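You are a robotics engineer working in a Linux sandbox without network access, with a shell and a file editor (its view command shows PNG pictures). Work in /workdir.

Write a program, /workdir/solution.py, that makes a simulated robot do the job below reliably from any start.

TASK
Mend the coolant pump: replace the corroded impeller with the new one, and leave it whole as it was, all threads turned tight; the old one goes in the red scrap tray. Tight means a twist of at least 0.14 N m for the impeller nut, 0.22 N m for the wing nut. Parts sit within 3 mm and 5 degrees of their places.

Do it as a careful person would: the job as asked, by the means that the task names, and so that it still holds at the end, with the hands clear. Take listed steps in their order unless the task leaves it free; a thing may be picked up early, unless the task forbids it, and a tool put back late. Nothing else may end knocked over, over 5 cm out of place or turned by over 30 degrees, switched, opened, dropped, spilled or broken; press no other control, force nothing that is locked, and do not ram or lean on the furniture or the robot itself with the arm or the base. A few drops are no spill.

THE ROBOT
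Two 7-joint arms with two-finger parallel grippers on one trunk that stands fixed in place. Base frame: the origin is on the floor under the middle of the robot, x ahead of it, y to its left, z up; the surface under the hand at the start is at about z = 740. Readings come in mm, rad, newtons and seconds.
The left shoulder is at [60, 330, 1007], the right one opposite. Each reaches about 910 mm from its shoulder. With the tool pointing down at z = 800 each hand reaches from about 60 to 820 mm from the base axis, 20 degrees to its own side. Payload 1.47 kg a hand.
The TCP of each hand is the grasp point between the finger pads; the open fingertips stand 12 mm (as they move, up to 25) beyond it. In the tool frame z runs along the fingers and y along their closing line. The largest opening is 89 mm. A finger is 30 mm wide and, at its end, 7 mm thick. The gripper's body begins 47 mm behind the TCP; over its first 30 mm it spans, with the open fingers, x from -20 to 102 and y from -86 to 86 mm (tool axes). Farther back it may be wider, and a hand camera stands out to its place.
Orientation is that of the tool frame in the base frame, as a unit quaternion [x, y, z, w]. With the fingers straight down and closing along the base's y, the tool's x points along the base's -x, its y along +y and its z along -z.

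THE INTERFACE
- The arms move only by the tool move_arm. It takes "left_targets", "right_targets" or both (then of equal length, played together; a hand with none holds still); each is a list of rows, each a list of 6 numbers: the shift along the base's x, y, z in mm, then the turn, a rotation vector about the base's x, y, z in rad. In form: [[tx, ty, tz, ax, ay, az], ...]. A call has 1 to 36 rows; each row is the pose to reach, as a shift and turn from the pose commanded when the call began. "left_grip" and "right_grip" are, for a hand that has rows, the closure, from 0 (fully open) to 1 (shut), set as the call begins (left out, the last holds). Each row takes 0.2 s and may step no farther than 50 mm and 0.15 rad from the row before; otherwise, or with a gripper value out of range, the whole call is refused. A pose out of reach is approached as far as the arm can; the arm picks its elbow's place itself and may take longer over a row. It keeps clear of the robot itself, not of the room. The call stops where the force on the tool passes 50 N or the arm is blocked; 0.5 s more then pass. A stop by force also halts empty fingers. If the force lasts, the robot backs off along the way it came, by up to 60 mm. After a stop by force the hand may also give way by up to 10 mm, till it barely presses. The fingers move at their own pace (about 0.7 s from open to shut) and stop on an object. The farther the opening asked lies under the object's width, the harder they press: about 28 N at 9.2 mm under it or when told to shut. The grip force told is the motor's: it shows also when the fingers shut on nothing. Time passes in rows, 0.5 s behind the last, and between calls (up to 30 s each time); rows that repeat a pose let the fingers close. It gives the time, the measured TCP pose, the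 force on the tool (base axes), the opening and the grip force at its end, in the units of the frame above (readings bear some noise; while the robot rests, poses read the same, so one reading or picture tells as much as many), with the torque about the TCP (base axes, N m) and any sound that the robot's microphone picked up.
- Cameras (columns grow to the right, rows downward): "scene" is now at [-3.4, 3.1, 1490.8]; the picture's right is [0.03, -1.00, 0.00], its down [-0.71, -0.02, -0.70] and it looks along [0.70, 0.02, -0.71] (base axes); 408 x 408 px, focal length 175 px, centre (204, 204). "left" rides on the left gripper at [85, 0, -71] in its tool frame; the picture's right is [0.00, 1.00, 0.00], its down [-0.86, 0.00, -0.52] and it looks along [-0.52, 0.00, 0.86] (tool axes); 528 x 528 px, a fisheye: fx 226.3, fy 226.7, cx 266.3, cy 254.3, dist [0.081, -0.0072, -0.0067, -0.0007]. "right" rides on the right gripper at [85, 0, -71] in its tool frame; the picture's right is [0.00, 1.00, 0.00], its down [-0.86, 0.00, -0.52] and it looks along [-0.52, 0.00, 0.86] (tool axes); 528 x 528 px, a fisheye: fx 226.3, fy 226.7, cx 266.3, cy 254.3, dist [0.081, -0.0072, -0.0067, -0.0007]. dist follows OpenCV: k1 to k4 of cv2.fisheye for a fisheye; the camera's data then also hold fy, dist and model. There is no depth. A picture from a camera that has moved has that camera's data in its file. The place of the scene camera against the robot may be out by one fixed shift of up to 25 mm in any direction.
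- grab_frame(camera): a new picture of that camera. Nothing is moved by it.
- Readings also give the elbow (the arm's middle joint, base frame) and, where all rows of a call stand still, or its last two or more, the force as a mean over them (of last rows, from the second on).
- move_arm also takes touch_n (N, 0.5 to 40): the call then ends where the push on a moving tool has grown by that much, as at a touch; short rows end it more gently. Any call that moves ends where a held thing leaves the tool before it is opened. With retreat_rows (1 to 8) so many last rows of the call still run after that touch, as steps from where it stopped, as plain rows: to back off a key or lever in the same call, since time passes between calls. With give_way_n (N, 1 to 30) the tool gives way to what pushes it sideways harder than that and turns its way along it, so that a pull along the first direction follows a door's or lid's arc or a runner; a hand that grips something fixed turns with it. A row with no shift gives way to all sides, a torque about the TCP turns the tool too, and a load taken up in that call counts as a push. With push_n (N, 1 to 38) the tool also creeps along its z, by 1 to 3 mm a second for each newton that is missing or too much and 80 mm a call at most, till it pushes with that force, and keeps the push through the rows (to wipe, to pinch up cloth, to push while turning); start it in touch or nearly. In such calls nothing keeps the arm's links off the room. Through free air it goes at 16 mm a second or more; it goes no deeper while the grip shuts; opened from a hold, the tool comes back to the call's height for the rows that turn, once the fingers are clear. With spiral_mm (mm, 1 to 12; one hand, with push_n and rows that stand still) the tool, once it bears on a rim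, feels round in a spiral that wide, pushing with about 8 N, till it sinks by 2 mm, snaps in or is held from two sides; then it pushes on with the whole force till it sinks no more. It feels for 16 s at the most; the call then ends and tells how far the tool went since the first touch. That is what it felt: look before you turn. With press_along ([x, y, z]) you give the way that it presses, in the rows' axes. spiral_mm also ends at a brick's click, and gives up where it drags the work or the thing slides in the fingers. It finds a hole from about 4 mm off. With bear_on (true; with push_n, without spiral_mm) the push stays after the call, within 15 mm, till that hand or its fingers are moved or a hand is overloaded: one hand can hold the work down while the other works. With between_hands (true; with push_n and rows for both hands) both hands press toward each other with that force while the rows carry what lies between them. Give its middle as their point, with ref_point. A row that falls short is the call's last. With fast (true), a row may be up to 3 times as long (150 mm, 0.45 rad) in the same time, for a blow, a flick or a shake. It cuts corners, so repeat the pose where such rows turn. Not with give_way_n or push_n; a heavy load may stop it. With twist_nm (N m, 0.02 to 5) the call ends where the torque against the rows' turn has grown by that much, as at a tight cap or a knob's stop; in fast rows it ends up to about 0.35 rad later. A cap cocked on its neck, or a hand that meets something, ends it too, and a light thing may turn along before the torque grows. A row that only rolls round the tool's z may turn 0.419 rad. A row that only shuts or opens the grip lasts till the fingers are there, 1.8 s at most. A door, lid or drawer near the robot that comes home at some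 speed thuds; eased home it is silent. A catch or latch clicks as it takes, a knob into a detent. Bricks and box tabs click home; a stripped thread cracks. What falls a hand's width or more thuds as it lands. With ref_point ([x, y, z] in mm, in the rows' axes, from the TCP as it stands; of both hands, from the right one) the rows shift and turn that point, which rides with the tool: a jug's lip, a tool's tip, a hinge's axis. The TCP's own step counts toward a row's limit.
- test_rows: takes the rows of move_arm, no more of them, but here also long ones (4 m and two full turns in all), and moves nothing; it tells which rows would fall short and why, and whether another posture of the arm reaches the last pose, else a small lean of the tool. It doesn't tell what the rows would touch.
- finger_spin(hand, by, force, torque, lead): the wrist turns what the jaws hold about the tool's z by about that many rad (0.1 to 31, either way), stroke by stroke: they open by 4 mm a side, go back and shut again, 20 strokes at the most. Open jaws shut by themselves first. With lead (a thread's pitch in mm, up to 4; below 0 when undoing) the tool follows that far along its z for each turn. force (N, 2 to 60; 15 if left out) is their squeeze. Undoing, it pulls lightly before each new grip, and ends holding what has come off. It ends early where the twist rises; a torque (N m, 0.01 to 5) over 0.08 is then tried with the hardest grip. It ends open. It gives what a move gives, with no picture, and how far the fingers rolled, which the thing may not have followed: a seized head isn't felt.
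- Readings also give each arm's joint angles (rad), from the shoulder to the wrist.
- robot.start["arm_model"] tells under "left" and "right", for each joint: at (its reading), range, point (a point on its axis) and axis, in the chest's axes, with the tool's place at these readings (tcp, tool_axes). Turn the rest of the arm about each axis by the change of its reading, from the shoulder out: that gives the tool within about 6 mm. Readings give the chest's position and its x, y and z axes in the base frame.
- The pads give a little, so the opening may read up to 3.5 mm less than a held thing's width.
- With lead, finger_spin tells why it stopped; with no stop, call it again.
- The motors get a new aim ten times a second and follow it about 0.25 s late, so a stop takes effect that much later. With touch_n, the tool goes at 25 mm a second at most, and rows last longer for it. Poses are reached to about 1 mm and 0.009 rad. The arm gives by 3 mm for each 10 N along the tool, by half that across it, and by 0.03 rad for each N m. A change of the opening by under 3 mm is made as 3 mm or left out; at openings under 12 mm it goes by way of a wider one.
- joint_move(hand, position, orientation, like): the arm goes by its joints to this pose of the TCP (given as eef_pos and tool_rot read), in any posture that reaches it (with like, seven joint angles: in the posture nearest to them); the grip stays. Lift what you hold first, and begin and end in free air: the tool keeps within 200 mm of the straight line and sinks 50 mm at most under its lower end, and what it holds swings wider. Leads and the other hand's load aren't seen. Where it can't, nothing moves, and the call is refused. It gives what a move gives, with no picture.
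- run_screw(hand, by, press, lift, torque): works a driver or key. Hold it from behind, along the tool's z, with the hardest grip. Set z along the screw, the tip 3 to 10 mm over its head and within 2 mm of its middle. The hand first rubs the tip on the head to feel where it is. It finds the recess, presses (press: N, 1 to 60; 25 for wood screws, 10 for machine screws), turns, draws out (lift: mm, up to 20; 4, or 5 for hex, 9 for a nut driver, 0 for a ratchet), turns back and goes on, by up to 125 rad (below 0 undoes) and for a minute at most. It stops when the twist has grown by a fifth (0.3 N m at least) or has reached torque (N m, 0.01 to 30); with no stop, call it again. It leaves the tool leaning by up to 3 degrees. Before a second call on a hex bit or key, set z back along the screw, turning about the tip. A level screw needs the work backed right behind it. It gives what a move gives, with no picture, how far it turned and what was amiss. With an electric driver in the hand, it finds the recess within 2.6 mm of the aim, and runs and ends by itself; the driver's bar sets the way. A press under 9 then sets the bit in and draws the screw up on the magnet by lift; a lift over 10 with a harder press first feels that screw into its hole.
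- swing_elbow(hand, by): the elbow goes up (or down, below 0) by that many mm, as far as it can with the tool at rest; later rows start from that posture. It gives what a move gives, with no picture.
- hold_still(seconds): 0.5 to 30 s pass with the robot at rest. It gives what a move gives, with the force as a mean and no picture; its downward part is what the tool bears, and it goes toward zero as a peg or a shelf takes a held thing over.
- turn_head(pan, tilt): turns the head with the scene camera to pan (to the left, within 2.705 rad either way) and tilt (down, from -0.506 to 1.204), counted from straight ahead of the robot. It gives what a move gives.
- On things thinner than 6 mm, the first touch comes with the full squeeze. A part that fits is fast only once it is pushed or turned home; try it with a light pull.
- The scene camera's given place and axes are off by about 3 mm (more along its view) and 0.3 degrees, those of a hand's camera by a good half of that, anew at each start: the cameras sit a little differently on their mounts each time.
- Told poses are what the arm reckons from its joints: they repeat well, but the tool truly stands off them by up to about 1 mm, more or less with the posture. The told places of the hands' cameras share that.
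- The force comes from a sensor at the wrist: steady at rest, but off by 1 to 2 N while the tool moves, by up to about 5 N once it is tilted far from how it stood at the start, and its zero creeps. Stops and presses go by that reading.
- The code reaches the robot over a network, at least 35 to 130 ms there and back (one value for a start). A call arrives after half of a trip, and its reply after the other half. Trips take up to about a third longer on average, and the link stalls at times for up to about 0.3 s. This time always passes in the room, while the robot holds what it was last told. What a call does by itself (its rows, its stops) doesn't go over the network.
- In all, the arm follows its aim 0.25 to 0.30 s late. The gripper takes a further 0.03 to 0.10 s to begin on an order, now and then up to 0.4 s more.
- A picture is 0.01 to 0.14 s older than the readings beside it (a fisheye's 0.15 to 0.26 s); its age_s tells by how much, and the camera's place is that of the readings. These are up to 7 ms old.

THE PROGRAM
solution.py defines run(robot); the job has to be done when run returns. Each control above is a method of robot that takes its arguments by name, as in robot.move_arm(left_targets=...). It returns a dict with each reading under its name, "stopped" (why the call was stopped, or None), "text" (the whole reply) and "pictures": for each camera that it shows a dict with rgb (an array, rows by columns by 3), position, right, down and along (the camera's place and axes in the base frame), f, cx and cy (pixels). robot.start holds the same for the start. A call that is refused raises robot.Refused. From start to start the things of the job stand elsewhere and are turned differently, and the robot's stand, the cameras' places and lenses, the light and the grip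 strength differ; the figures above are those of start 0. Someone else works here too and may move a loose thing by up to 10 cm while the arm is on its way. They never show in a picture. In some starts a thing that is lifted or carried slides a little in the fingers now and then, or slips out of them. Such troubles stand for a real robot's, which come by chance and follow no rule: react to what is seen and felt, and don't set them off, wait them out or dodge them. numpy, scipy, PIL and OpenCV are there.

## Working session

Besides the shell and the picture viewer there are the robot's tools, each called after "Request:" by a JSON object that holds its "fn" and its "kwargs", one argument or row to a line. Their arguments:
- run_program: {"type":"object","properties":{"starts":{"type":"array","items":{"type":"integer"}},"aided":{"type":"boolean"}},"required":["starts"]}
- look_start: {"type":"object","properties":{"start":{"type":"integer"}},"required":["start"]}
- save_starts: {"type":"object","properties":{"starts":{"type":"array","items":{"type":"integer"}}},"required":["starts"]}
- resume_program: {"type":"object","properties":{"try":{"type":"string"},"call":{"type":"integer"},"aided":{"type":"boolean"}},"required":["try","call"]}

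Start 0 reads:
clock: 0.0
left_eef_pos: [383.6, 78.2, 1134.3]
left_tool_rot: [0.0, 1.0, 0.0, 0.0]
left_ft_force: [0.0, 0.0, 0.0]
left_moment: [0.0, 0.0, 0.0]
left_finger_gap: 88.7
left_finger_force: 0.0
left_joint angles: [0.808, -0.208, -0.126, 1.778, -0.026, 1.569, -2.456]
left_elbow: [57.8, 341.1, 1304.1]
right_eef_pos: [417.8, -199.1, 1068.3]
right_tool_rot: [0.0, 1.0, 0.0, 0.001]
right_ft_force: [0.1, 0.0, 0.1]
right_moment: [0.0, 0.0, 0.0]
right_finger_gap: 88.7
right_finger_force: 0.0
right_joint angles: [1.408, -0.545, -0.81, 2.07, -0.386, 1.473, -2.428]
right_elbow: [78.1, -454.9, 1276.2]
chest position: [0.1, -0.0, 1007.2]
chest axes: [[1.0, 0.0004, 0.0], [-0.0004, 1.0, 0.0], [0.0, 0.0, 1.0]]
head pan, tilt: [0.031, 0.791]
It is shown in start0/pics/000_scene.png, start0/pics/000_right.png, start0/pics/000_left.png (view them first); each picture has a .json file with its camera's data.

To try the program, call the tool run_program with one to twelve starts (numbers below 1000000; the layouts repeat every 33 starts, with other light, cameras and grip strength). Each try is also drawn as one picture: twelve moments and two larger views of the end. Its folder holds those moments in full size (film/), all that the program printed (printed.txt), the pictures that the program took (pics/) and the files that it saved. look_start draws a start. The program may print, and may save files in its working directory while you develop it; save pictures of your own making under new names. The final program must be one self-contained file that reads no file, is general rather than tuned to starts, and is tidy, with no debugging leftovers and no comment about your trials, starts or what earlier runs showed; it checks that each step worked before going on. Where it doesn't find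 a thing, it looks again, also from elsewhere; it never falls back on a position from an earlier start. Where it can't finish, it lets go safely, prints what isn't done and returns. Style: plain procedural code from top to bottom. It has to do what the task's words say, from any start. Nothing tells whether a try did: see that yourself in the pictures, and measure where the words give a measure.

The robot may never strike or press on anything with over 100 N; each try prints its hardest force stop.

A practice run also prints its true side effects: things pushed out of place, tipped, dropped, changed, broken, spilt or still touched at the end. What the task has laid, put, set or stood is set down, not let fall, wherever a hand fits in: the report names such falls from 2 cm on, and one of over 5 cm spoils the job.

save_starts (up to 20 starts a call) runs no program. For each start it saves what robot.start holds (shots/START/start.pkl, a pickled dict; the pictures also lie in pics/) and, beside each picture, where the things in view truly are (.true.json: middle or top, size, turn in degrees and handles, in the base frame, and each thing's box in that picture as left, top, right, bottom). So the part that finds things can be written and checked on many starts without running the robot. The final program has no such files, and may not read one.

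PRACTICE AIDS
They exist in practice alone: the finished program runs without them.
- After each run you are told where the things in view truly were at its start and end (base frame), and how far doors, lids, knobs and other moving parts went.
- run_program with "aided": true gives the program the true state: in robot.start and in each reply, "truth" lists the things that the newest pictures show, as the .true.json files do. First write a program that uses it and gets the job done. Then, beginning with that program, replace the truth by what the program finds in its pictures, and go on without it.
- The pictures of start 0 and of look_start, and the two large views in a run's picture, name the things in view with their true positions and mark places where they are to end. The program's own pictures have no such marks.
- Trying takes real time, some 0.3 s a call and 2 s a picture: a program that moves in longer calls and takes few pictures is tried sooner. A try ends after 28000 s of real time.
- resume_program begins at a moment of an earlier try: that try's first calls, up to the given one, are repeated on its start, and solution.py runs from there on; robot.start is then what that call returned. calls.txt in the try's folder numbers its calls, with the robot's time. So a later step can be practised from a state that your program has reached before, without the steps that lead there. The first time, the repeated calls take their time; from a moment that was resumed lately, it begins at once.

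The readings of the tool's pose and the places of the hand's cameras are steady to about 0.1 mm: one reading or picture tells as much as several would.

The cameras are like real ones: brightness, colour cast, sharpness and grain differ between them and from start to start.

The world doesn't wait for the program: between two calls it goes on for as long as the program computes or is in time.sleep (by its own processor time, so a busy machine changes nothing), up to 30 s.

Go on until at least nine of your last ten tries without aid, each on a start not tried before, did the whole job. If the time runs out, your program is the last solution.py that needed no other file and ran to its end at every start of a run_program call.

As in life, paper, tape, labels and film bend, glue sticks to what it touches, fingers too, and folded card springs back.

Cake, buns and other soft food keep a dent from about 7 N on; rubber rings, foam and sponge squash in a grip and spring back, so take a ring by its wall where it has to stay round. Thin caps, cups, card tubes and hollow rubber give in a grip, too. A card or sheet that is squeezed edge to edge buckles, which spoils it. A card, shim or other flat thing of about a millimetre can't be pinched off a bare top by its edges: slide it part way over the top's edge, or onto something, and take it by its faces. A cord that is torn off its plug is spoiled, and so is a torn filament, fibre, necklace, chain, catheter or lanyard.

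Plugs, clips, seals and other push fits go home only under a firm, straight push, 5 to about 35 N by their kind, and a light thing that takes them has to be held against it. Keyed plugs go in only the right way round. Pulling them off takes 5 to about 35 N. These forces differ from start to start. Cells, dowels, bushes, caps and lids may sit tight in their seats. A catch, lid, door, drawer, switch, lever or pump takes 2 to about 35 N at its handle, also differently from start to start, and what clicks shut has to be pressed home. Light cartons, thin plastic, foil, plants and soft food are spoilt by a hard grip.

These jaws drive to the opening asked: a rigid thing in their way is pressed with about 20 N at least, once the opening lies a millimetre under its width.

```bash
cd /workdir; ls -laR . | head -50; cat start0/pics/*.json; nproc; free -g; python3 -c "import cv2, scipy, numpy; print(cv2.__version__, scipy.__version__, numpy.__version__)"
```

```text
.:
total 16
drwxr-xr-x  4 agent agent 4096 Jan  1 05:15 .
drwxr-xr-x 22 root  root  4096 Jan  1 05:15 ..
drwxr-xr-x  2 agent agent 4096 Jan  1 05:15 pics
drwxr-xr-x  3 agent agent 4096 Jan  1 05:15 start0

./pics:
total 8
drwxr-xr-x 2 agent agent 4096 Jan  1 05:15 .
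drwxr-xr-x 4 agent agent 4096 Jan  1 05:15 ..

./start0:
total 12
drwxr-xr-x 3 agent agent 4096 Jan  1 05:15 .
drwxr-xr-x 4 agent agent 4096 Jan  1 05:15 ..
drwxr-xr-x 2 agent agent 4096 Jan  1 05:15 pics

./start0/pics:
total 928
drwxr-xr-x 2 agent agent   4096 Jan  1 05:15 .
drwxr-xr-x 3 agent agent   4096 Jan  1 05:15 ..
-rw-r--r-- 1 agent agent    267 Jan  1  1970 000_left.json
-rw-r--r-- 1 agent agent 348378 Jan  1  1970 000_left.png
-rw-r--r-- 1 agent agent    272 Jan  1  1970 000_right.json
-rw-r--r-- 1 agent agent 321672 Jan  1  1970 000_right.png
-rw-r--r-- 1 agent agent    192 Jan  1  1970 000_scene.json
-rw-r--r-- 1 agent agent 253732 Jan  1  1970 000_scene.png
{"position": [298.6, 77.7, 1204.8], "right": [-0.0013, 1.0, 0.0023], "down": [0.8563, -0.0, 0.5166], "along": [0.5166, 0.0027, -0.8563], "f": 226.3, "cx": 266.3, "cy": 254.3, "fy": 226.7, "dist": [0.081, -0.0072, -0.0067, -0.0007], "model": "fisheye", "age_s": 0.158}{"position": [332.2, -198.2, 1138.8], "right": [-0.0015, 1.0, 0.0028], "down": [0.8558, -0.0001, 0.5174], "along": [0.5174, 0.0032, -0.8558], "f": 226.3, "cx": 266.3, "cy": 254.3, "fy": 226.7, "dist": [0.081, -0.0072, -0.0067, -0.0007], "model": "fisheye", "age_s": 0.195}{"position": [-3.4, 3.1, 1490.8], "right": [0.0321, -0.9995, 0.0], "down": [-0.711, -0.0228, -0.7029], "along": [0.7025, 0.0226, -0.7113], "f": 175.4, "cx": 204.0, "cy": 204.0, "age_s": 0.044}2
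               total        used        free      shared  buff/cache   available
Mem:               3           0           3           0           0           3
Swap:              0           0           0
4.12.0 1.16.1 2.3.5
```

View /workdir/start0/pics/000_scene.png

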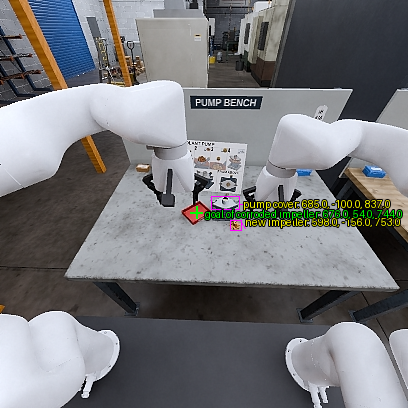

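View /workdir/start0/pics/000_right.png

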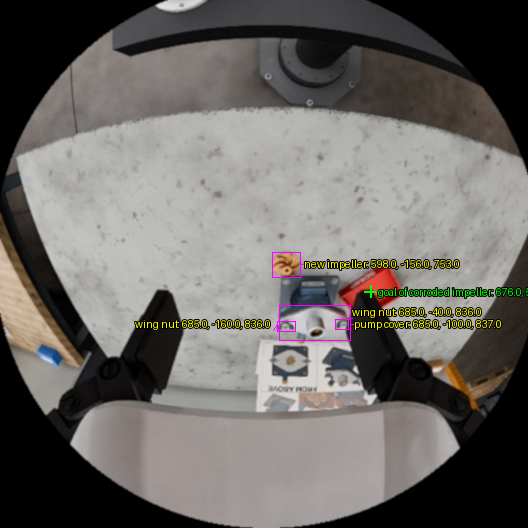

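View /workdir/start0/pics/000_left.png

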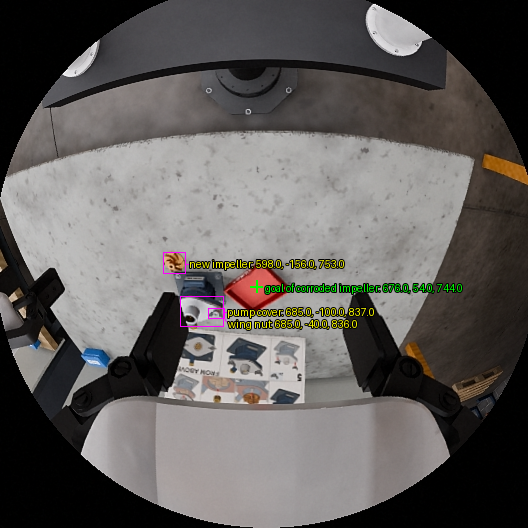

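Request:
{"fn": "save_starts", "kwargs": {
  "starts": [0,1,2,3,4,5,6,7,8,9,10,11,12,13,14,15,16,17,18,19]
}}

```text
shots/0: start.pkl, pics/000_scene.true.json, pics/000_right.true.json, pics/000_left.true.json
shots/1: start.pkl, pics/000_scene.true.json, pics/000_right.true.json, pics/000_left.true.json
shots/2: start.pkl, pics/000_scene.true.json, pics/000_right.true.json, pics/000_left.true.json
shots/3: start.pkl, pics/000_scene.true.json, pics/000_right.true.json, pics/000_left.true.json
shots/4: start.pkl, pics/000_scene.true.json, pics/000_right.true.json, pics/000_left.true.json
shots/5: start.pkl, pics/000_scene.true.json, pics/000_right.true.json, pics/000_left.true.json
shots/6: start.pkl, pics/000_scene.true.json, pics/000_right.true.json, pics/000_left.true.json
shots/7: start.pkl, pics/000_scene.true.json, pics/000_right.true.json, pics/000_left.true.json
shots/8: start.pkl, pics/000_scene.true.json, pics/000_right.true.json, pics/000_left.true.json
shots/9: start.pkl, pics/000_scene.true.json, pics/000_right.true.json, pics/000_left.true.json
shots/10: start.pkl, pics/000_scene.true.json, pics/000_right.true.json, pics/000_left.true.json
shots/11: start.pkl, pics/000_scene.true.json, pics/000_right.true.json, pics/000_left.true.json
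shots/12: start.pkl, pics/000_scene.true.json, pics/000_right.true.json, pics/000_left.true.json
shots/13: start.pkl, pics/000_scene.true.json, pics/000_right.true.json, pics/000_left.true.json
shots/14: start.pkl, pics/000_scene.true.json, pics/000_right.true.json, pics/000_left.true.json
shots/15: start.pkl, pics/000_scene.true.json, pics/000_right.true.json, pics/000_left.true.json
shots/16: start.pkl, pics/000_scene.true.json, pics/000_right.true.json, pics/000_left.true.json
shots/17: start.pkl, pics/000_scene.true.json, pics/000_right.true.json, pics/000_left.true.json
shots/18: start.pkl, pics/000_scene.true.json, pics/000_right.true.json, pics/000_left.true.json
shots/19: start.pkl, pics/000_scene.true.json, pics/000_right.true.json, pics/000_left.true.json
```

Request:
{"fn": "look_start", "kwargs": {
  "start": 1
}}

```text
clock: 0.0
left_eef_pos: [426.5, 179.7, 1073.7]
left_tool_rot: [0.0, 1.0, 0.0, 0.0]
left_ft_force: [0.0, 0.0, 0.0]
left_moment: [-0.01, 0.0, 0.0]
left_finger_gap: 88.8
left_finger_force: 0.2
left_joint angles: [0.679, -0.29, -0.246, 2.023, -0.072, 1.4, -2.686]
left_elbow: [40.7, 362.0, 1302.2]
right_eef_pos: [357.8, -159.5, 1138.2]
right_tool_rot: [0.0, 1.0, 0.0, 0.0]
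right_ft_force: [-0.1, 0.0, 0.0]
right_moment: [0.0, -0.01, -0.01]
right_finger_gap: 88.8
right_finger_force: 0.0
right_joint angles: [1.129, -0.483, -0.431, 1.955, -0.195, 1.63, -2.41]
right_elbow: [40.1, -424.0, 1289.1]
chest position: [-0.2, -0.1, 1007.0]
chest axes: [[1.0, 0.0, 0.0], [0.0, 1.0, 0.0], [0.0, 0.0, 1.0]]
head pan, tilt: [0.058, 0.881]
pictures: runs/002_start1/pics/000_scene.png, runs/002_start1/pics/000_right.png, runs/002_start1/pics/000_left.png
```

```bash
cd /workdir; cat shots/0/pics/*.true.json; echo; ls shots/0 shots/0/pics; python3 -c "
import pickle
d=pickle.load(open('shots/0/start.pkl','rb'))
for k,v in d.items():
    if k=='pictures':
        for c,p in v.items(): print(c,{a:(b if a!='rgb' else b.shape) for a,b in p.items()})
    else: print(k,repr(v))
"
```

```text
{"time_s": 0.0, "things": [{"name": "new impeller", "centre": [598.0, -156.0, 753.0], "size": [57.0, 57.0, 25.0], "yaw": -14.0, "tilt": 0, "foot_top_z": [740.0, 765.0], "box": [163, 252, 185, 273]}, {"name": "pump cover", "centre": [685.0, -100.0, 837.0], "size": [146.0, 82.0, 36.0], "yaw": -90.0, "tilt": 0, "foot_top_z": [819.0, 855.0], "box": [180, 296, 223, 326]}, {"name": "wing nut", "centre": [685.0, -40.0, 836.0], "size": [36.0, 16.0, 20.0], "yaw": -90.0, "tilt": 0, "foot_top_z": [826.0, 846.0], "box": [208, 308, 224, 318]}, {"name": "wing nut", "centre": [685.0, -160.0, 836.0], "size": [36.0, 16.0, 20.0], "yaw": -90.0, "tilt": 0, "foot_top_z": [826.0, 846.0]}, {"name": "red scrap tray", "top": [676.0, 54.0, 744.0], "size": [120.0, 100.0], "yaw": -49.0}]}{"time_s": 0.0, "things": [{"name": "new impeller", "centre": [598.0, -156.0, 753.0], "size": [57.0, 57.0, 25.0], "yaw": -14.0, "tilt": 0, "foot_top_z": [740.0, 765.0], "box": [272, 252, 300, 277]}, {"name": "pump cover",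 "centre": [685.0, -100.0, 837.0], "size": [146.0, 82.0, 36.0], "yaw": -90.0, "tilt": 0, "foot_top_z": [819.0, 855.0], "box": [279, 305, 350, 340]}, {"name": "wing nut", "centre": [685.0, -40.0, 836.0], "size": [36.0, 16.0, 20.0], "yaw": -90.0, "tilt": 0, "foot_top_z": [826.0, 846.0], "box": [335, 319, 348, 329]}, {"name": "wing nut", "centre": [685.0, -160.0, 836.0], "size": [36.0, 16.0, 20.0], "yaw": -90.0, "tilt": 0, "foot_top_z": [826.0, 846.0], "box": [277, 321, 295, 331]}, {"name": "red scrap tray", "top": [676.0, 54.0, 744.0], "size": [120.0, 100.0], "yaw": -49.0}]}{"time_s": 0.0, "things": [{"name": "new impeller", "centre": [598.0, -156.0, 753.0], "size": [57.0, 57.0, 25.0], "yaw": -14.0, "tilt": 0, "foot_top_z": [740.0, 765.0], "box": [230, 220, 241, 230]}, {"name": "pump cover", "centre": [685.0, -100.0, 837.0], "size": [146.0, 82.0, 36.0], "yaw": -90.0, "tilt": 0, "foot_top_z": [819.0, 855.0], "box": [211, 196, 239, 209]}, {"name": "wing nut", "centre": [685.0, -40.0, 836.0], "size": [36.0, 16.0, 20.0], "yaw": -90.0, "tilt": 0, "foot_top_z": [826.0, 846.0]}, {"name": "wing nut", "centre": [685.0, -160.0, 836.0], "size": [36.0, 16.0, 20.0], "yaw": -90.0, "tilt": 0, "foot_top_z": [826.0, 846.0]}, {"name": "red scrap tray", "top": [676.0, 54.0, 744.0], "size": [120.0, 100.0], "yaw": -49.0}]}
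shots/0:
pics
start.pkl

shots/0/pics:
000_left.json
000_left.png
000_left.true.json
000_right.json
000_right.png
000_right.true.json
000_scene.json
000_scene.png
000_scene.true.json
stopped None
text 'clock: 0.0\nleft_eef_pos: [383.6, 78.2, 1134.3]\nleft_tool_rot: [0.0, 1.0, 0.0, 0.0]\nleft_ft_force: [0.0, 0.0, 0.0]\nleft_moment: [0.0, 0.0, 0.0]\nleft_finger_gap: 88.7\nleft_finger_force: 0.0\nleft_joint angles: [0.808, -0.208, -0.126, 1.778, -0.026, 1.569, -2.456]\nleft_elbow: [57.8, 341.1, 1304.1]\nright_eef_pos: [417.8, -199.1, 1068.3]\nright_tool_rot: [0.0, 1.0, 0.0, 0.001]\nright_ft_force: [0.1, 0.0, 0.1]\nright_moment: [0.0, 0.0, 0.0]\nright_finger_gap: 88.7\nright_finger_force: 0.0\nright_joint angles: [1.408, -0.545, -0.81, 2.07, -0.386, 1.473, -2.428]\nright_elbow: [78.1, -454.9, 1276.2]\nchest position: [0.1, -0.0, 1007.2]\nchest axes: [[1.0, 0.0004, 0.0], [-0.0004, 1.0, 0.0], [0.0, 0.0, 1.0]]\nhead pan, tilt: [0.031, 0.791]'
clock 0.0
left_eef_pos [383.6, 78.2, 1134.3]
left_tool_rot [0.0, 1.0, 0.0, 0.0]
left_ft_force [0.0, 0.0, 0.0]
left_moment [0.0, 0.0, 0.0]
left_finger_gap 88.7
left_finger_force 0.0
left_joint angles [0.808, -0.208, -0.126, 1.778, -0.026, 1.569, -2.456]
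left_elbow [57.8, 341.1, 1304.1]
right_eef_pos [417.8, -199.1, 1068.3]
right_tool_rot [0.0, 1.0, 0.0, 0.001]
right_ft_force [0.1, 0.0, 0.1]
right_moment [0.0, 0.0, 0.0]
right_finger_gap 88.7
right_finger_force 0.0
right_joint angles [1.408, -0.545, -0.81, 2.07, -0.386, 1.473, -2.428]
right_elbow [78.1, -454.9, 1276.2]
chest position [0.1, -0.0, 1007.2]
chest axes [[1.0, 0.0004, 0.0], [-0.0004, 1.0, 0.0], [0.0, 0.0, 1.0]]
head pan, tilt [0.031, 0.791]
scene {'position': array([  -3.4,    3.1, 1490.8]), 'right': array([ 0.0321, -0.9995,  0.    ]), 'down': array([-0.711 , -0.0228, -0.7029]), 'along': array([ 0.7025,  0.0226, -0.7113]), 'f': 175.4, 'cx': 204.0, 'cy': 204.0, 'age_s': 0.044, 'rgb': (408, 408, 3)}
right {'position': array([ 332.2, -198.2, 1138.8]), 'right': array([-0.0015,  1.    ,  0.0028]), 'down': array([ 8.558e-01, -1.000e-04,  5.174e-01]), 'along': array([ 0.5174,  0.0032, -0.8558]), 'f': 226.3, 'cx': 266.3, 'cy': 254.3, 'fy': 226.7, 'dist': array([ 0.081 , -0.0072, -0.0067, -0.0007]), 'model': 'fisheye', 'age_s': 0.195, 'rgb': (528, 528, 3)}
left {'position': array([ 298.6,   77.7, 1204.8]), 'right': array([-0.0013,  1.    ,  0.0023]), 'down': array([ 0.8563, -0.    ,  0.5166]), 'along': array([ 0.5166,  0.0027, -0.8563]), 'f': 226.3, 'cx': 266.3, 'cy': 254.3, 'fy': 226.7, 'dist': array([ 0.081 , -0.0072, -0.0067, -0.0007]), 'model': 'fisheye', 'age_s': 0.158, 'rgb': (528, 528, 3)}
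arm_model {'left': {'at': [0.80739, -0.20752, -0.12514, 1.77919, -0.02583, 1.56853, -2.45638], 'range': [[-3.05433, 3.05433], [-2.02458, 2.05949], [-3.05433, 3.05433], [-0.05236, 3.15905], [-3.05433, 3.05433], [-1.65806, 3.10669], [-3.05433, 3.05433]], 'point': [[60.0, 330.0, 0.0], [60.0, 330.0, 0.0], [18.3, 373.6, 286.7], [58.2, 341.3, 297.4], [324.9, 126.0, 374.1], [324.9, 126.0, 374.1], [383.7, 78.0, 277.1]], 'axis': [[0.0, 0.0, -1.0], [0.7225, 0.6913, 0.0], [0.1424, -0.1489, -0.9785], [0.6324, 0.7742, -0.0257], [-0.7744, 0.6327, 0.0025], [0.6327, 0.7744, 0.0001], [0.0001, -0.0002, 1.0]], 'slides': [False, False, False, False, False, False, False], 'tcp': [383.7, 78.0, 127.3], 'tool_axes': [[-1.0, -0.0002, 0.0001], [-0.0002, 1.0, 0.0002], [-0.0001, 0.0002, -1.0]]}, 'right': {'at': [1.40796, -0.54367, -0.81071, 2.06961, -0.38642, 1.47288, -2.4274], 'range': [[-3.05433, 3.05433], [-2.02458, 2.05949], [-3.05433, 3.05433], [-0.05236, 3.15905], [-3.05433, 3.05433], [-1.65806, 3.10669], [-3.05433, 3.05433]], 'point': [[60.0, -330.0, 0.0], [60.0, -330.0, 0.0], [35.4, -479.6, 250.7], [78.0, -455.2, 269.5], [359.9, -249.4, 307.9], [359.9, -249.4, 307.9], [417.5, -199.6, 211.0]], 'axis': [[0.0, 0.0, 1.0], [-0.9868, 0.1622, 0.0], [-0.0839, -0.5105, 0.8558], [-0.5793, 0.7237, 0.3749], [0.7521, 0.652, -0.0964], [-0.655, 0.7556, -0.0001], [0.001, 0.0008, -1.0]], 'slides': [False, False, False, False, False, False, False], 'tcp': [417.6, -199.5, 61.2], 'tool_axes': [[-1.0, 0.0, -0.001], [0.0, 1.0, 0.0008], [0.001, 0.0008, -1.0]]}}
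```

Request:
{"fn": "save_starts", "kwargs": {
  "starts": [20,21,22,23,24,25,26,27,28,29,30,31,32]
}}

```text
shots/20: start.pkl, pics/000_scene.true.json, pics/000_right.true.json, pics/000_left.true.json
shots/21: start.pkl, pics/000_scene.true.json, pics/000_right.true.json, pics/000_left.true.json
shots/22: start.pkl, pics/000_scene.true.json, pics/000_right.true.json, pics/000_left.true.json
shots/23: start.pkl, pics/000_scene.true.json, pics/000_right.true.json, pics/000_left.true.json
shots/24: start.pkl, pics/000_scene.true.json, pics/000_right.true.json, pics/000_left.true.json
shots/25: start.pkl, pics/000_scene.true.json, pics/000_right.true.json, pics/000_left.true.json
shots/26: start.pkl, pics/000_scene.true.json, pics/000_right.true.json, pics/000_left.true.json
shots/27: start.pkl, pics/000_scene.true.json, pics/000_right.true.json, pics/000_left.true.json
shots/28: start.pkl, pics/000_scene.true.json, pics/000_right.true.json, pics/000_left.true.json
shots/29: start.pkl, pics/000_scene.true.json, pics/000_right.true.json, pics/000_left.true.json
shots/30: start.pkl, pics/000_scene.true.json, pics/000_right.true.json, pics/000_left.true.json
shots/31: start.pkl, pics/000_scene.true.json, pics/000_right.true.json, pics/000_left.true.json
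shots/32: start.pkl, pics/000_scene.true.json, pics/000_right.true.json, pics/000_left.true.json
```

View /workdir/runs/002_start1/pics/000_left.png

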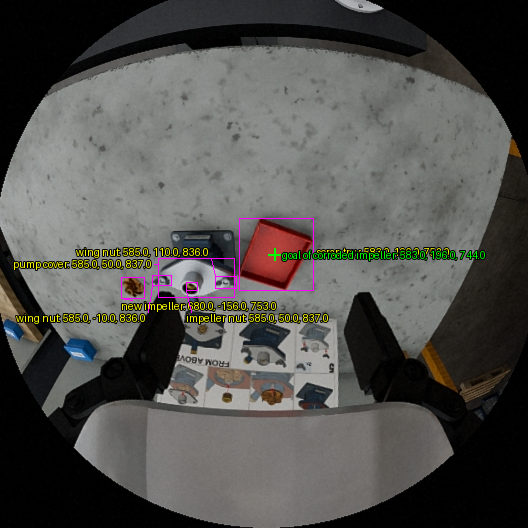

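```bash
cd /workdir; python3 -c "
import json,pickle
for s in range(33):
    T={}
    for c in ['scene','left','right']:
        d=json.load(open(f'shots/{s}/pics/000_{c}.true.json'))
        for t in d['things']:
            k=(t['name'],tuple(t.get('centre',t.get('top'))))
            T[k]=t
    st=pickle.load(open(f'shots/{s}/start.pkl','rb'))
    print(s, st['left_eef_pos'], st['right_eef_pos'], st['chest position'], st['head pan, tilt'])
    for k,t in sorted(T.items()): print('    ',k,t['size'],t['yaw'],t.get('foot_top_z'))
" | head -330
```

```text
0 [383.6, 78.2, 1134.3] [417.8, -199.1, 1068.3] [0.1, -0.0, 1007.2] [0.031, 0.791]
     ('new impeller', (598.0, -156.0, 753.0)) [57.0, 57.0, 25.0] -14.0 [740.0, 765.0]
     ('pump cover', (685.0, -100.0, 837.0)) [146.0, 82.0, 36.0] -90.0 [819.0, 855.0]
     ('red scrap tray', (676.0, 54.0, 744.0)) [120.0, 100.0] -49.0 None
     ('wing nut', (685.0, -160.0, 836.0)) [36.0, 16.0, 20.0] -90.0 [826.0, 846.0]
     ('wing nut', (685.0, -40.0, 836.0)) [36.0, 16.0, 20.0] -90.0 [826.0, 846.0]
1 [426.5, 179.7, 1073.7] [357.8, -159.5, 1138.2] [-0.2, -0.1, 1007.0] [0.058, 0.881]
     ('impeller nut', (585.0, 50.0, 837.0)) [20.0, 20.0, 14.0] -90.0 [830.0, 844.0]
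     ('new impeller', (680.0, -156.0, 753.0)) [57.0, 57.0, 25.0] -177.0 [740.0, 765.0]
     ('pump cover', (585.0, 50.0, 837.0)) [146.0, 82.0, 36.0] -90.0 [819.0, 855.0]
     ('red scrap tray', (583.0, 196.0, 744.0)) [120.0, 100.0] 159.0 None
     ('scrap tray', (583.0, 196.0, 752.0)) [130.0, 110.0, 25.0] 159.0 [740.0, 765.0]
     ('wing nut', (585.0, -10.0, 836.0)) [36.0, 16.0, 20.0] -90.0 [826.0, 846.0]
     ('wing nut', (585.0, 110.0, 836.0)) [36.0, 16.0, 20.0] -90.0 [826.0, 846.0]
2 [371.0, 125.2, 1072.2] [371.2, -276.8, 1129.7] [0.0, -0.0, 1007.0] [-0.044, 0.771]
     ('new impeller', (632.0, -209.0, 753.0)) [57.0, 57.0, 25.0] -175.0 [740.0, 765.0]
     ('pump cover', (585.0, -100.0, 837.0)) [146.0, 82.0, 36.0] -90.0 [819.0, 855.0]
     ('red scrap tray', (565.0, 54.0, 744.0)) [120.0, 100.0] -50.0 None
     ('scrap tray', (565.0, 54.0, 752.0)) [130.0, 110.0, 25.0] -50.0 [740.0, 765.0]
     ('wing nut', (585.0, -160.0, 836.0)) [36.0, 16.0, 20.0] -90.0 [826.0, 846.0]
     ('wing nut', (585.0, -40.0, 836.0)) [36.0, 16.0, 20.0] -90.0 [826.0, 846.0]
3 [413.0, 208.9, 1056.1] [364.9, -142.2, 1080.8] [-0.0, 0.1, 1007.1] [-0.101, 0.88]
     ('new impeller', (652.0, -196.0, 753.0)) [57.0, 57.0, 25.0] -87.0 [740.0, 765.0]
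     ('pump cover', (635.0, 0.0, 837.0)) [146.0, 82.0, 36.0] -90.0 [819.0, 855.0]
     ('red scrap tray', (603.0, 155.0, 744.0)) [120.0, 100.0] 70.0 None
     ('scrap tray', (603.0, 155.0, 752.0)) [130.0, 110.0, 25.0] 70.0 [740.0, 765.0]
     ('wing nut', (635.0, -60.0, 836.0)) [36.0, 16.0, 20.0] -90.0 [826.0, 846.0]
     ('wing nut', (635.0, 60.0, 836.0)) [36.0, 16.0, 20.0] -90.0 [826.0, 846.0]
4 [426.3, 180.2, 1040.2] [353.0, -170.1, 1104.9] [-0.1, -0.1, 1006.9] [0.164, 0.667]
     ('new impeller', (747.0, -66.0, 753.0)) [57.0, 57.0, 25.0] 123.0 [740.0, 765.0]
     ('pump cover', (585.0, -50.0, 837.0)) [146.0, 82.0, 36.0] -90.0 [819.0, 855.0]
     ('red scrap tray', (670.0, 180.0, 744.0)) [120.0, 100.0] -90.0 None
     ('scrap tray', (670.0, 180.0, 752.0)) [130.0, 110.0, 25.0] -90.0 [740.0, 765.0]
     ('wing nut', (585.0, -110.0, 836.0)) [36.0, 16.0, 20.0] -90.0 [826.0, 846.0]
     ('wing nut', (585.0, 10.0, 836.0)) [36.0, 16.0, 20.0] -90.0 [826.0, 846.0]
5 [377.5, 103.6, 1131.6] [426.9, -178.7, 1071.5] [0.1, -0.2, 1007.1] [-0.042, 0.649]
     ('impeller nut', (585.0, -50.0, 837.0)) [20.0, 20.0, 14.0] -90.0 [830.0, 844.0]
     ('new impeller', (659.0, -214.0, 753.0)) [57.0, 57.0, 25.0] 80.0 [740.0, 765.0]
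     ('pump cover', (585.0, -50.0, 837.0)) [146.0, 82.0, 36.0] -90.0 [819.0, 855.0]
     ('red scrap tray', (670.0, 180.0, 744.0)) [120.0, 100.0] -90.0 None
     ('wing nut', (585.0, -110.0, 836.0)) [36.0, 16.0, 20.0] -90.0 [826.0, 846.0]
     ('wing nut', (585.0, 10.0, 836.0)) [36.0, 16.0, 20.0] -90.0 [826.0, 846.0]
6 [430.4, 170.6, 1048.5] [410.7, -212.8, 1041.6] [-0.1, -0.1, 1007.1] [0.052, 0.808]
     ('new impeller', (728.0, -168.0, 753.0)) [57.0, 57.0, 25.0] 4.0 [740.0, 765.0]
     ('pump cover', (635.0, -50.0, 837.0)) [146.0, 82.0, 36.0] -90.0 [819.0, 855.0]
     ('red scrap tray', (720.0, 180.0, 744.0)) [120.0, 100.0] -90.0 None
     ('scrap tray', (720.0, 180.0, 752.0)) [130.0, 110.0, 25.0] -90.0 [740.0, 765.0]
     ('wing nut', (635.0, -110.0, 836.0)) [36.0, 16.0, 20.0] -90.0 [826.0, 846.0]
     ('wing nut', (635.0, 10.0, 836.0)) [36.0, 16.0, 20.0] -90.0 [826.0, 846.0]
7 [367.5, 134.5, 1124.9] [334.9, -203.8, 1129.6] [-0.1, 0.0, 1007.0] [-0.159, 0.613]
     ('new impeller', (696.0, -188.0, 753.0)) [57.0, 57.0, 25.0] -115.0 [740.0, 765.0]
     ('pump cover', (685.0, -50.0, 837.0)) [146.0, 82.0, 36.0] -90.0 [819.0, 855.0]
     ('red scrap tray', (724.0, 101.0, 744.0)) [120.0, 100.0] 53.0 None
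     ('wing nut', (685.0, -110.0, 836.0)) [36.0, 16.0, 20.0] -90.0 [826.0, 846.0]
     ('wing nut', (685.0, 10.0, 836.0)) [36.0, 16.0, 20.0] -90.0 [826.0, 846.0]
8 [443.3, 134.6, 1033.9] [350.7, -174.6, 1129.8] [0.1, -0.0, 1006.9] [-0.01, 0.874]
     ('impeller nut', (585.0, -50.0, 837.0)) [20.0, 20.0, 14.0] -90.0 [830.0, 844.0]
     ('new impeller', (642.0, -200.0, 753.0)) [57.0, 57.0, 25.0] -137.0 [740.0, 765.0]
     ('pump cover', (585.0, -50.0, 837.0)) [146.0, 82.0, 36.0] -90.0 [819.0, 855.0]
     ('red scrap tray', (579.0, 109.0, 744.0)) [120.0, 100.0] -165.0 None
     ('scrap tray', (579.0, 109.0, 752.0)) [130.0, 110.0, 25.0] -165.0 [740.0, 765.0]
     ('wing nut', (585.0, -110.0, 836.0)) [36.0, 16.0, 20.0] -90.0 [826.0, 846.0]
     ('wing nut', (585.0, 10.0, 836.0)) [36.0, 16.0, 20.0] -90.0 [826.0, 846.0]
9 [411.8, 212.2, 1066.8] [348.3, -178.9, 1136.8] [-0.1, -0.0, 1006.9] [-0.019, 0.876]
     ('new impeller', (508.0, 96.0, 753.0)) [57.0, 57.0, 25.0] -113.0 [740.0, 765.0]
     ('pump cover', (585.0, 0.0, 837.0)) [146.0, 82.0, 36.0] -90.0 [819.0, 855.0]
     ('red scrap tray', (722.0, -81.0, 744.0)) [120.0, 100.0] -91.0 None
     ('wing nut', (585.0, -60.0, 836.0)) [36.0, 16.0, 20.0] -90.0 [826.0, 846.0]
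     ('wing nut', (585.0, 60.0, 836.0)) [36.0, 16.0, 20.0] -90.0 [826.0, 846.0]
10 [422.7, 188.6, 1057.0] [434.6, -159.0, 1052.5] [0.1, -0.0, 1007.1] [0.051, 0.82]
     ('new impeller', (711.0, -213.0, 753.0)) [57.0, 57.0, 25.0] 126.0 [740.0, 765.0]
     ('pump cover', (635.0, 0.0, 837.0)) [146.0, 82.0, 36.0] -90.0 [819.0, 855.0]
     ('red scrap tray', (720.0, 230.0, 744.0)) [120.0, 100.0] -90.0 None
     ('scrap tray', (720.0, 230.0, 752.0)) [130.0, 110.0, 25.0] -90.0 [740.0, 765.0]
     ('wing nut', (635.0, -60.0, 836.0)) [36.0, 16.0, 20.0] -90.0 [826.0, 846.0]
     ('wing nut', (635.0, 60.0, 836.0)) [36.0, 16.0, 20.0] -90.0 [826.0, 846.0]
11 [349.5, 176.8, 1131.5] [441.3, -138.9, 1051.8] [0.2, -0.0, 1006.9] [0.037, 0.846]
     ('impeller nut', (585.0, 50.0, 837.0)) [20.0, 20.0, 14.0] -90.0 [830.0, 844.0]
     ('new impeller', (743.0, -124.0, 753.0)) [57.0, 57.0, 25.0] -89.0 [740.0, 765.0]
     ('pump cover', (585.0, 50.0, 837.0)) [146.0, 82.0, 36.0] -90.0 [819.0, 855.0]
     ('red scrap tray', (670.0, 280.0, 744.0)) [120.0, 100.0] -90.0 None
     ('wing nut', (585.0, -10.0, 836.0)) [36.0, 16.0, 20.0] -90.0 [826.0, 846.0]
     ('wing nut', (585.0, 110.0, 836.0)) [36.0, 16.0, 20.0] -90.0 [826.0, 846.0]
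12 [398.9, 234.5, 1042.8] [444.7, -127.6, 1037.9] [0.2, 0.1, 1007.1] [0.03, 0.859]
     ('impeller nut', (585.0, 50.0, 837.0)) [20.0, 20.0, 14.0] -90.0 [830.0, 844.0]
     ('new impeller', (600.0, -214.0, 753.0)) [57.0, 57.0, 25.0] 45.0 [740.0, 765.0]
     ('pump cover', (585.0, 50.0, 837.0)) [146.0, 82.0, 36.0] -90.0 [819.0, 855.0]
     ('red scrap tray', (670.0, 280.0, 744.0)) [120.0, 100.0] -90.0 None
     ('scrap tray', (670.0, 280.0, 752.0)) [130.0, 110.0, 25.0] -90.0 [740.0, 765.0]
     ('wing nut', (585.0, -10.0, 836.0)) [36.0, 16.0, 20.0] -90.0 [826.0, 846.0]
     ('wing nut', (585.0, 110.0, 836.0)) [36.0, 16.0, 20.0] -90.0 [826.0, 846.0]
13 [434.5, 159.5, 1035.3] [421.5, -191.9, 1044.0] [-0.0, -0.0, 1006.9] [0.03, 0.846]
     ('new impeller', (783.0, -113.0, 753.0)) [57.0, 57.0, 25.0] 46.0 [740.0, 765.0]
     ('pump cover', (635.0, -100.0, 837.0)) [146.0, 82.0, 36.0] -90.0 [819.0, 855.0]
     ('red scrap tray', (609.0, 26.0, 744.0)) [120.0, 100.0] -171.0 None
     ('scrap tray', (609.0, 26.0, 752.0)) [130.0, 110.0, 25.0] -171.0 [740.0, 765.0]
     ('wing nut', (635.0, -160.0, 836.0)) [36.0, 16.0, 20.0] -90.0 [826.0, 846.0]
     ('wing nut', (635.0, -40.0, 836.0)) [36.0, 16.0, 20.0] -90.0 [826.0, 846.0]
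14 [394.0, 243.2, 1059.3] [383.0, -82.0, 1090.8] [-0.0, -0.0, 1007.0] [0.293, 0.826]
     ('new impeller', (498.0, 170.0, 753.0)) [57.0, 57.0, 25.0] 148.0 [740.0, 765.0]
     ('pump cover', (585.0, 100.0, 837.0)) [146.0, 82.0, 36.0] -90.0 [819.0, 855.0]
     ('red scrap tray', (670.0, 330.0, 744.0)) [120.0, 100.0] -90.0 None
     ('scrap tray', (670.0, 330.0, 752.0)) [130.0, 110.0, 25.0] -90.0 [740.0, 765.0]
     ('wing nut', (585.0, 40.0, 836.0)) [36.0, 16.0, 20.0] -90.0 [826.0, 846.0]
     ('wing nut', (585.0, 160.0, 836.0)) [36.0, 16.0, 20.0] -90.0 [826.0, 846.0]
15 [431.2, 167.7, 1071.8] [362.0, -149.1, 1138.2] [0.0, -0.0, 1007.0] [0.127, 0.785]
     ('new impeller', (770.0, -75.0, 753.0)) [57.0, 57.0, 25.0] -56.0 [740.0, 765.0]
     ('pump cover', (635.0, 0.0, 837.0)) [146.0, 82.0, 36.0] -90.0 [819.0, 855.0]
     ('red scrap tray', (720.0, 230.0, 744.0)) [120.0, 100.0] -90.0 None
     ('scrap tray', (720.0, 230.0, 752.0)) [130.0, 110.0, 25.0] -90.0 [740.0, 765.0]
     ('wing nut', (635.0, -60.0, 836.0)) [36.0, 16.0, 20.0] -90.0 [826.0, 846.0]
     ('wing nut', (635.0, 60.0, 836.0)) [36.0, 16.0, 20.0] -90.0 [826.0, 846.0]
16 [364.3, 142.0, 1097.2] [359.3, -155.5, 1115.5] [0.0, 0.0, 1007.1] [0.066, 0.881]
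     ('new impeller', (535.0, 74.0, 753.0)) [57.0, 57.0, 25.0] -143.0 [740.0, 765.0]
     ('pump cover', (585.0, -50.0, 837.0)) [146.0, 82.0, 36.0] -90.0 [819.0, 855.0]
     ('red scrap tray', (670.0, 180.0, 744.0)) [120.0, 100.0] -90.0 None
     ('wing nut', (585.0, -110.0, 836.0)) [36.0, 16.0, 20.0] -90.0 [826.0, 846.0]
     ('wing nut', (585.0, 10.0, 836.0)) [36.0, 16.0, 20.0] -90.0 [826.0, 846.0]
17 [433.4, 163.1, 1059.4] [415.1, -204.6, 1035.2] [0.0, 0.2, 1007.0] [0.072, 0.855]
     ('impeller nut', (585.0, -50.0, 837.0)) [20.0, 20.0, 14.0] -90.0 [830.0, 844.0]
     ('new impeller', (619.0, -196.0, 753.0)) [57.0, 57.0, 25.0] -43.0 [740.0, 765.0]
     ('pump cover', (585.0, -50.0, 837.0)) [146.0, 82.0, 36.0] -90.0 [819.0, 855.0]
     ('red scrap tray', (670.0, 180.0, 744.0)) [120.0, 100.0] -90.0 None
     ('scrap tray', (670.0, 180.0, 752.0)) [130.0, 110.0, 25.0] -90.0 [740.0, 765.0]
     ('wing nut', (585.0, -110.0, 836.0)) [36.0, 16.0, 20.0] -90.0 [826.0, 846.0]
     ('wing nut', (585.0, 10.0, 836.0)) [36.0, 16.0, 20.0] -90.0 [826.0, 846.0]
18 [369.7, 129.4, 1099.3] [375.7, -110.6, 1071.7] [0.1, -0.2, 1006.9] [0.068, 0.846]
     ('new impeller', (631.0, -119.0, 753.0)) [57.0, 57.0, 25.0] 95.0 [740.0, 765.0]
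     ('pump cover', (585.0, 0.0, 837.0)) [146.0, 82.0, 36.0] -90.0 [819.0, 855.0]
     ('red scrap tray', (670.0, 230.0, 744.0)) [120.0, 100.0] -90.0 None
     ('wing nut', (585.0, -60.0, 836.0)) [36.0, 16.0, 20.0] -90.0 [826.0, 846.0]
     ('wing nut', (585.0, 60.0, 836.0)) [36.0, 16.0, 20.0] -90.0 [826.0, 846.0]
19 [353.5, 168.8, 1138.4] [379.2, -98.4, 1118.8] [-0.0, -0.1, 1007.0] [0.169, 0.773]
     ('new impeller', (515.0, 45.0, 753.0)) [57.0, 57.0, 25.0] 8.0 [740.0, 765.0]
     ('pump cover', (685.0, 50.0, 837.0)) [146.0, 82.0, 36.0] -90.0 [819.0, 855.0]
     ('red scrap tray', (770.0, 280.0, 744.0)) [120.0, 100.0] -90.0 None
     ('wing nut', (685.0, -10.0, 836.0)) [36.0, 16.0, 20.0] -90.0 [826.0, 846.0]
     ('wing nut', (685.0, 110.0, 836.0)) [36.0, 16.0, 20.0] -90.0 [826.0, 846.0]
20 [401.6, 230.4, 1096.9] [385.8, -70.3, 1057.8] [-0.1, -0.1, 1006.8] [0.396, 0.824]
     ('new impeller', (468.0, 1.0, 753.0)) [57.0, 57.0, 25.0] -94.0 [740.0, 765.0]
     ('pump cover', (585.0, 100.0, 837.0)) [146.0, 82.0, 36.0] -90.0 [819.0, 855.0]
     ('red scrap tray', (670.0, 330.0, 744.0)) [120.0, 100.0] -90.0 None
     ('wing nut', (585.0, 40.0, 836.0)) [36.0, 16.0, 20.0] -90.0 [826.0, 846.0]
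     ('wing nut', (585.0, 160.0, 836.0)) [36.0, 16.0, 20.0] -90.0 [826.0, 846.0]
21 [350.2, 174.8, 1100.5] [413.8, -207.0, 1069.7] [0.1, 0.3, 1006.9] [-0.106, 0.845]
     ('new impeller', (725.0, -239.0, 753.0)) [57.0, 57.0, 25.0] 136.0 [740.0, 765.0]
     ('pump cover', (635.0, 0.0, 837.0)) [146.0, 82.0, 36.0] -90.0 [819.0, 855.0]
     ('red scrap tray', (720.0, 230.0, 744.0)) [120.0, 100.0] -90.0 None
     ('wing nut', (635.0, -60.0, 836.0)) [36.0, 16.0, 20.0] -90.0 [826.0, 846.0]
     ('wing nut', (635.0, 60.0, 836.0)) [36.0, 16.0, 20.0] -90.0 [826.0, 846.0]
22 [380.3, 94.4, 1072.1] [405.4, -222.6, 1040.2] [0.1, 0.0, 1007.0] [-0.098, 0.717]
     ('new impeller', (557.0, -139.0, 753.0)) [57.0, 57.0, 25.0] 5.0 [740.0, 765.0]
     ('pump cover', (635.0, -50.0, 837.0)) [146.0, 82.0, 36.0] -90.0 [819.0, 855.0]
     ('red scrap tray', (605.0, 104.0, 744.0)) [120.0, 100.0] 65.0 None
     ('scrap tray', (605.0, 104.0, 752.0)) [130.0, 110.0, 25.0] 65.0 [740.0, 765.0]
     ('wing nut', (635.0, -110.0, 836.0)) [36.0, 16.0, 20.0] -90.0 [826.0, 846.0]
     ('wing nut', (635.0, 10.0, 836.0)) [36.0, 16.0, 20.0] -90.0 [826.0, 846.0]
23 [435.7, 156.6, 1038.7] [406.7, -221.4, 1059.5] [-0.0, -0.0, 1006.9] [-0.068, 0.834]
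     ('impeller nut', (585.0, -50.0, 837.0)) [20.0, 20.0, 14.0] -90.0 [830.0, 844.0]
     ('new impeller', (448.0, -62.0, 753.0)) [57.0, 57.0, 25.0] -163.0 [740.0, 765.0]
     ('pump cover', (585.0, -50.0, 837.0)) [146.0, 82.0, 36.0] -90.0 [819.0, 855.0]
     ('red scrap tray', (616.0, 94.0, 744.0)) [120.0, 100.0] -178.0 None
     ('scrap tray', (616.0, 94.0, 752.0)) [130.0, 110.0, 25.0] -178.0 [740.0, 765.0]
     ('wing nut', (585.0, -110.0, 836.0)) [36.0, 16.0, 20.0] -90.0 [826.0, 846.0]
     ('wing nut', (585.0, 10.0, 836.0)) [36.0, 16.0, 20.0] -90.0 [826.0, 846.0]
24 [328.5, 213.4, 1140.3] [375.2, -112.8, 1079.3] [0.1, 0.1, 1007.0] [0.124, 0.824]
     ('new impeller', (614.0, -97.0, 753.0)) [57.0, 57.0, 25.0] -65.0 [740.0, 765.0]
     ('pump cover', (635.0, 50.0, 837.0)) [146.0, 82.0, 36.0] -90.0 [819.0, 855.0]
     ('red scrap tray', (720.0, 280.0, 744.0)) [120.0, 100.0] -90.0 None
     ('wing nut', (635.0, -10.0, 836.0)) [36.0, 16.0, 20.0] -90.0 [826.0, 846.0]
     ('wing nut', (635.0, 110.0, 836.0)) [36.0, 16.0, 20.0] -90.0 [826.0, 846.0]
25 [390.0, 351.8, 1054.6] [387.9, -54.2, 1085.9] [0.2, 0.2, 1007.0] [0.267, 0.81]
     ('new impeller', (610.0, 201.0, 753.0)) [57.0, 57.0, 25.0] -157.0 [740.0, 765.0]
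     ('pump cover', (635.0, 100.0, 837.0)) [146.0, 82.0, 36.0] -90.0 [819.0, 855.0]
     ('red scrap tray', (720.0, 330.0, 744.0)) [120.0, 100.0] -90.0 None
     ('wing nut', (635.0, 40.0, 836.0)) [36.0, 16.0, 20.0] -90.0 [826.0, 846.0]
26 [369.7, 129.0, 1130.8] [398.4, -235.6, 1071.8] [0.0, -0.1, 1006.9] [-0.052, 0.777]
     ('new impeller', (737.0, -19.0, 753.0)) [57.0, 57.0, 25.0] 29.0 [740.0, 765.0]
     ('pump cover', (635.0, -100.0, 837.0)) [146.0, 82.0, 36.0] -90.0 [819.0, 855.0]
     ('red scrap tray', (720.0, 130.0, 744.0)) [120.0, 100.0] -90.0 None
     ('wing nut', (635.0, -160.0, 836.0)) [36.0, 16.0, 20.0] -90.0 [826.0, 846.0]
     ('wing nut', (635.0, -40.0, 836.0)) [36.0, 16.0, 20.0] -90.0 [826.0, 846.0]
27 [354.7, 165.9, 1092.5] [435.1, -156.9, 1059.5] [0.0, -0.1, 1007.1] [0.213, 0.641]
     ('new impeller', (625.0, -176.0, 753.0)) [57.0, 57.0, 25.0] -65.0 [740.0, 765.0]
     ('pump cover', (635.0, 100.0, 837.0)) [146.0, 82.0, 36.0] -90.0 [819.0, 855.0]
     ('red scrap tray', (625.0, 250.0, 744.0)) [120.0, 100.0] -4.0 None
     ('scrap tray', (625.0, 250.0, 752.0)) [130.0, 110.0, 25.0] -4.0 [740.0, 765.0]
     ('wing nut', (635.0, 40.0, 836.0)) [36.0, 16.0, 20.0] -90.0 [826.0, 846.0]
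     ('wing nut', (635.0, 160.0, 836.0)) [36.0, 16.0, 20.0] -90.0 [826.0, 846.0]
28 [367.0, 137.5, 1114.5] [355.1, -164.9, 1099.6] [-0.1, -0.1, 1007.0] [0.096, 0.848]
     ('new impeller', (674.0, 0.0, 753.0)) [57.0, 57.0, 25.0] 177.0 [740.0, 765.0]
     ('pump cover', (585.0, -50.0, 837.0)) [146.0, 82.0, 36.0] -90.0 [819.0, 855.0]
     ('red scrap tray', (670.0, 180.0, 744.0)) [120.0, 100.0] -90.0 None
     ('wing nut', (585.0, -110.0, 836.0)) [36.0, 16.0, 20.0] -90.0 [826.0, 846.0]
     ('wing nut', (585.0, 10.0, 836.0)) [36.0, 16.0, 20.0] -90.0 [826.0, 846.0]
29 [452.4, 312.9, 1057.1] [489.1, -70.2, 1128.0] [-0.1, -0.1, 1006.9] [0.176, 0.822]
     ('impeller nut', (585.0, 100.0, 837.0)) [20.0, 20.0, 14.0] -90.0 [830.0, 844.0]
     ('new impeller', (670.0, -5.0, 753.0)) [57.0, 57.0, 25.0] -136.0 [740.0, 765.0]
     ('pump cover', (585.0, 100.0, 837.0)) [146.0, 82.0, 36.0] -90.0 [819.0, 855.0]
     ('red scrap tray', (670.0, 330.0, 744.0)) [120.0, 100.0] -90.0 None
     ('scrap tray', (670.0, 330.0, 752.0)) [130.0, 110.0, 25.0] -90.0 [740.0, 765.0]
     ('wing nut', (585.0, 40.0, 836.0)) [36.0, 16.0, 20.0] -90.0 [826.0, 846.0]
     ('wing nut', (585.0, 160.0, 836.0)) [36.0, 16.0, 20.0] -90.0 [826.0, 846.0]
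30 [349.9, 176.3, 1096.0] [380.5, -93.9, 1094.9] [0.0, 0.0, 1006.9] [0.246, 0.829]
     ('new impeller', (677.0, 103.0, 753.0)) [57.0, 57.0, 25.0] -166.0 [740.0, 765.0]
     ('pump cover', (585.0, 50.0, 837.0)) [146.0, 82.0, 36.0] -90.0 [819.0, 855.0]
     ('red scrap tray', (670.0, 280.0, 744.0)) [120.0, 100.0] -90.0 None
     ('wing nut', (585.0, -10.0, 836.0)) [36.0, 16.0, 20.0] -90.0 [826.0, 846.0]
     ('wing nut', (585.0, 110.0, 836.0)) [36.0, 16.0, 20.0] -90.0 [826.0, 846.0]
31 [339.3, 196.2, 1129.3] [444.8, -127.8, 1041.0] [-0.0, 0.1, 1007.0] [0.028, 0.768]
     ('new impeller', (745.0, -231.0, 753.0)) [57.0, 57.0, 25.0] -11.0 [740.0, 765.0]
     ('pump cover', (635.0, 50.0, 837.0)) [146.0, 82.0, 36.0] -90.0 [819.0, 855.0]
     ('red scrap tray', (720.0, 280.0, 744.0)) [120.0, 100.0] -90.0 None
     ('wing nut', (635.0, -10.0, 836.0)) [36.0, 16.0, 20.0] -90.0 [826.0, 846.0]
     ('wing nut', (635.0, 110.0, 836.0)) [36.0, 16.0, 20.0] -90.0 [826.0, 846.0]
32 [413.7, 207.0, 1041.2] [410.1, -213.4, 1077.8] [0.1, -0.0, 1007.1] [0.038, 0.925]
     ('new impeller', (560.0, -133.0, 753.0)) [57.0, 57.0, 25.0] -114.0 [740.0, 765.0]
     ('pump cover', (585.0, 0.0, 837.0)) [146.0, 82.0, 36.0] -90.0 [819.0, 855.0]
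     ('red scrap tray', (559.0, 150.0, 744.0)) [120.0, 100.0] 91.0 None
     ('scrap tray', (559.0, 150.0, 752.0)) [130.0, 110.0, 25.0] 91.0 [740.0, 765.0]
     ('wing nut', (585.0, -60.0, 836.0)) [36.0, 16.0, 20.0] -90.0 [826.0, 846.0]
     ('wing nut', (585.0, 60.0, 836.0)) [36.0, 16.0, 20.0] -90.0 [826.0, 846.0]
```

```bash
cd /workdir; mkdir -p tmp; python3 -c "
import pickle, numpy as np, cv2
ims=[]
for s in [2,4,9,13,14,20]:
    d=pickle.load(open(f'shots/{s}/start.pkl','rb'))
    ims.append(np.hstack([d['pictures']['left']['rgb'],d['pictures']['right']['rgb']]))
im=np.vstack([np.hstack(ims[0:2]),np.hstack(ims[2:4]),np.hstack(ims[4:6])])
cv2.imwrite('tmp/a.png',im[...,::-1])
print(d.keys(), d['pictures'].keys())
"
```

```text
dict_keys(['stopped', 'text', 'clock', 'left_eef_pos', 'left_tool_rot', 'left_ft_force', 'left_moment', 'left_finger_gap', 'left_finger_force', 'left_joint angles', 'left_elbow', 'right_eef_pos', 'right_tool_rot', 'right_ft_force', 'right_moment', 'right_finger_gap', 'right_finger_force', 'right_joint angles', 'right_elbow', 'chest position', 'chest axes', 'head pan, tilt', 'pictures', 'arm_model']) dict_keys(['scene', 'right', 'left'])
```

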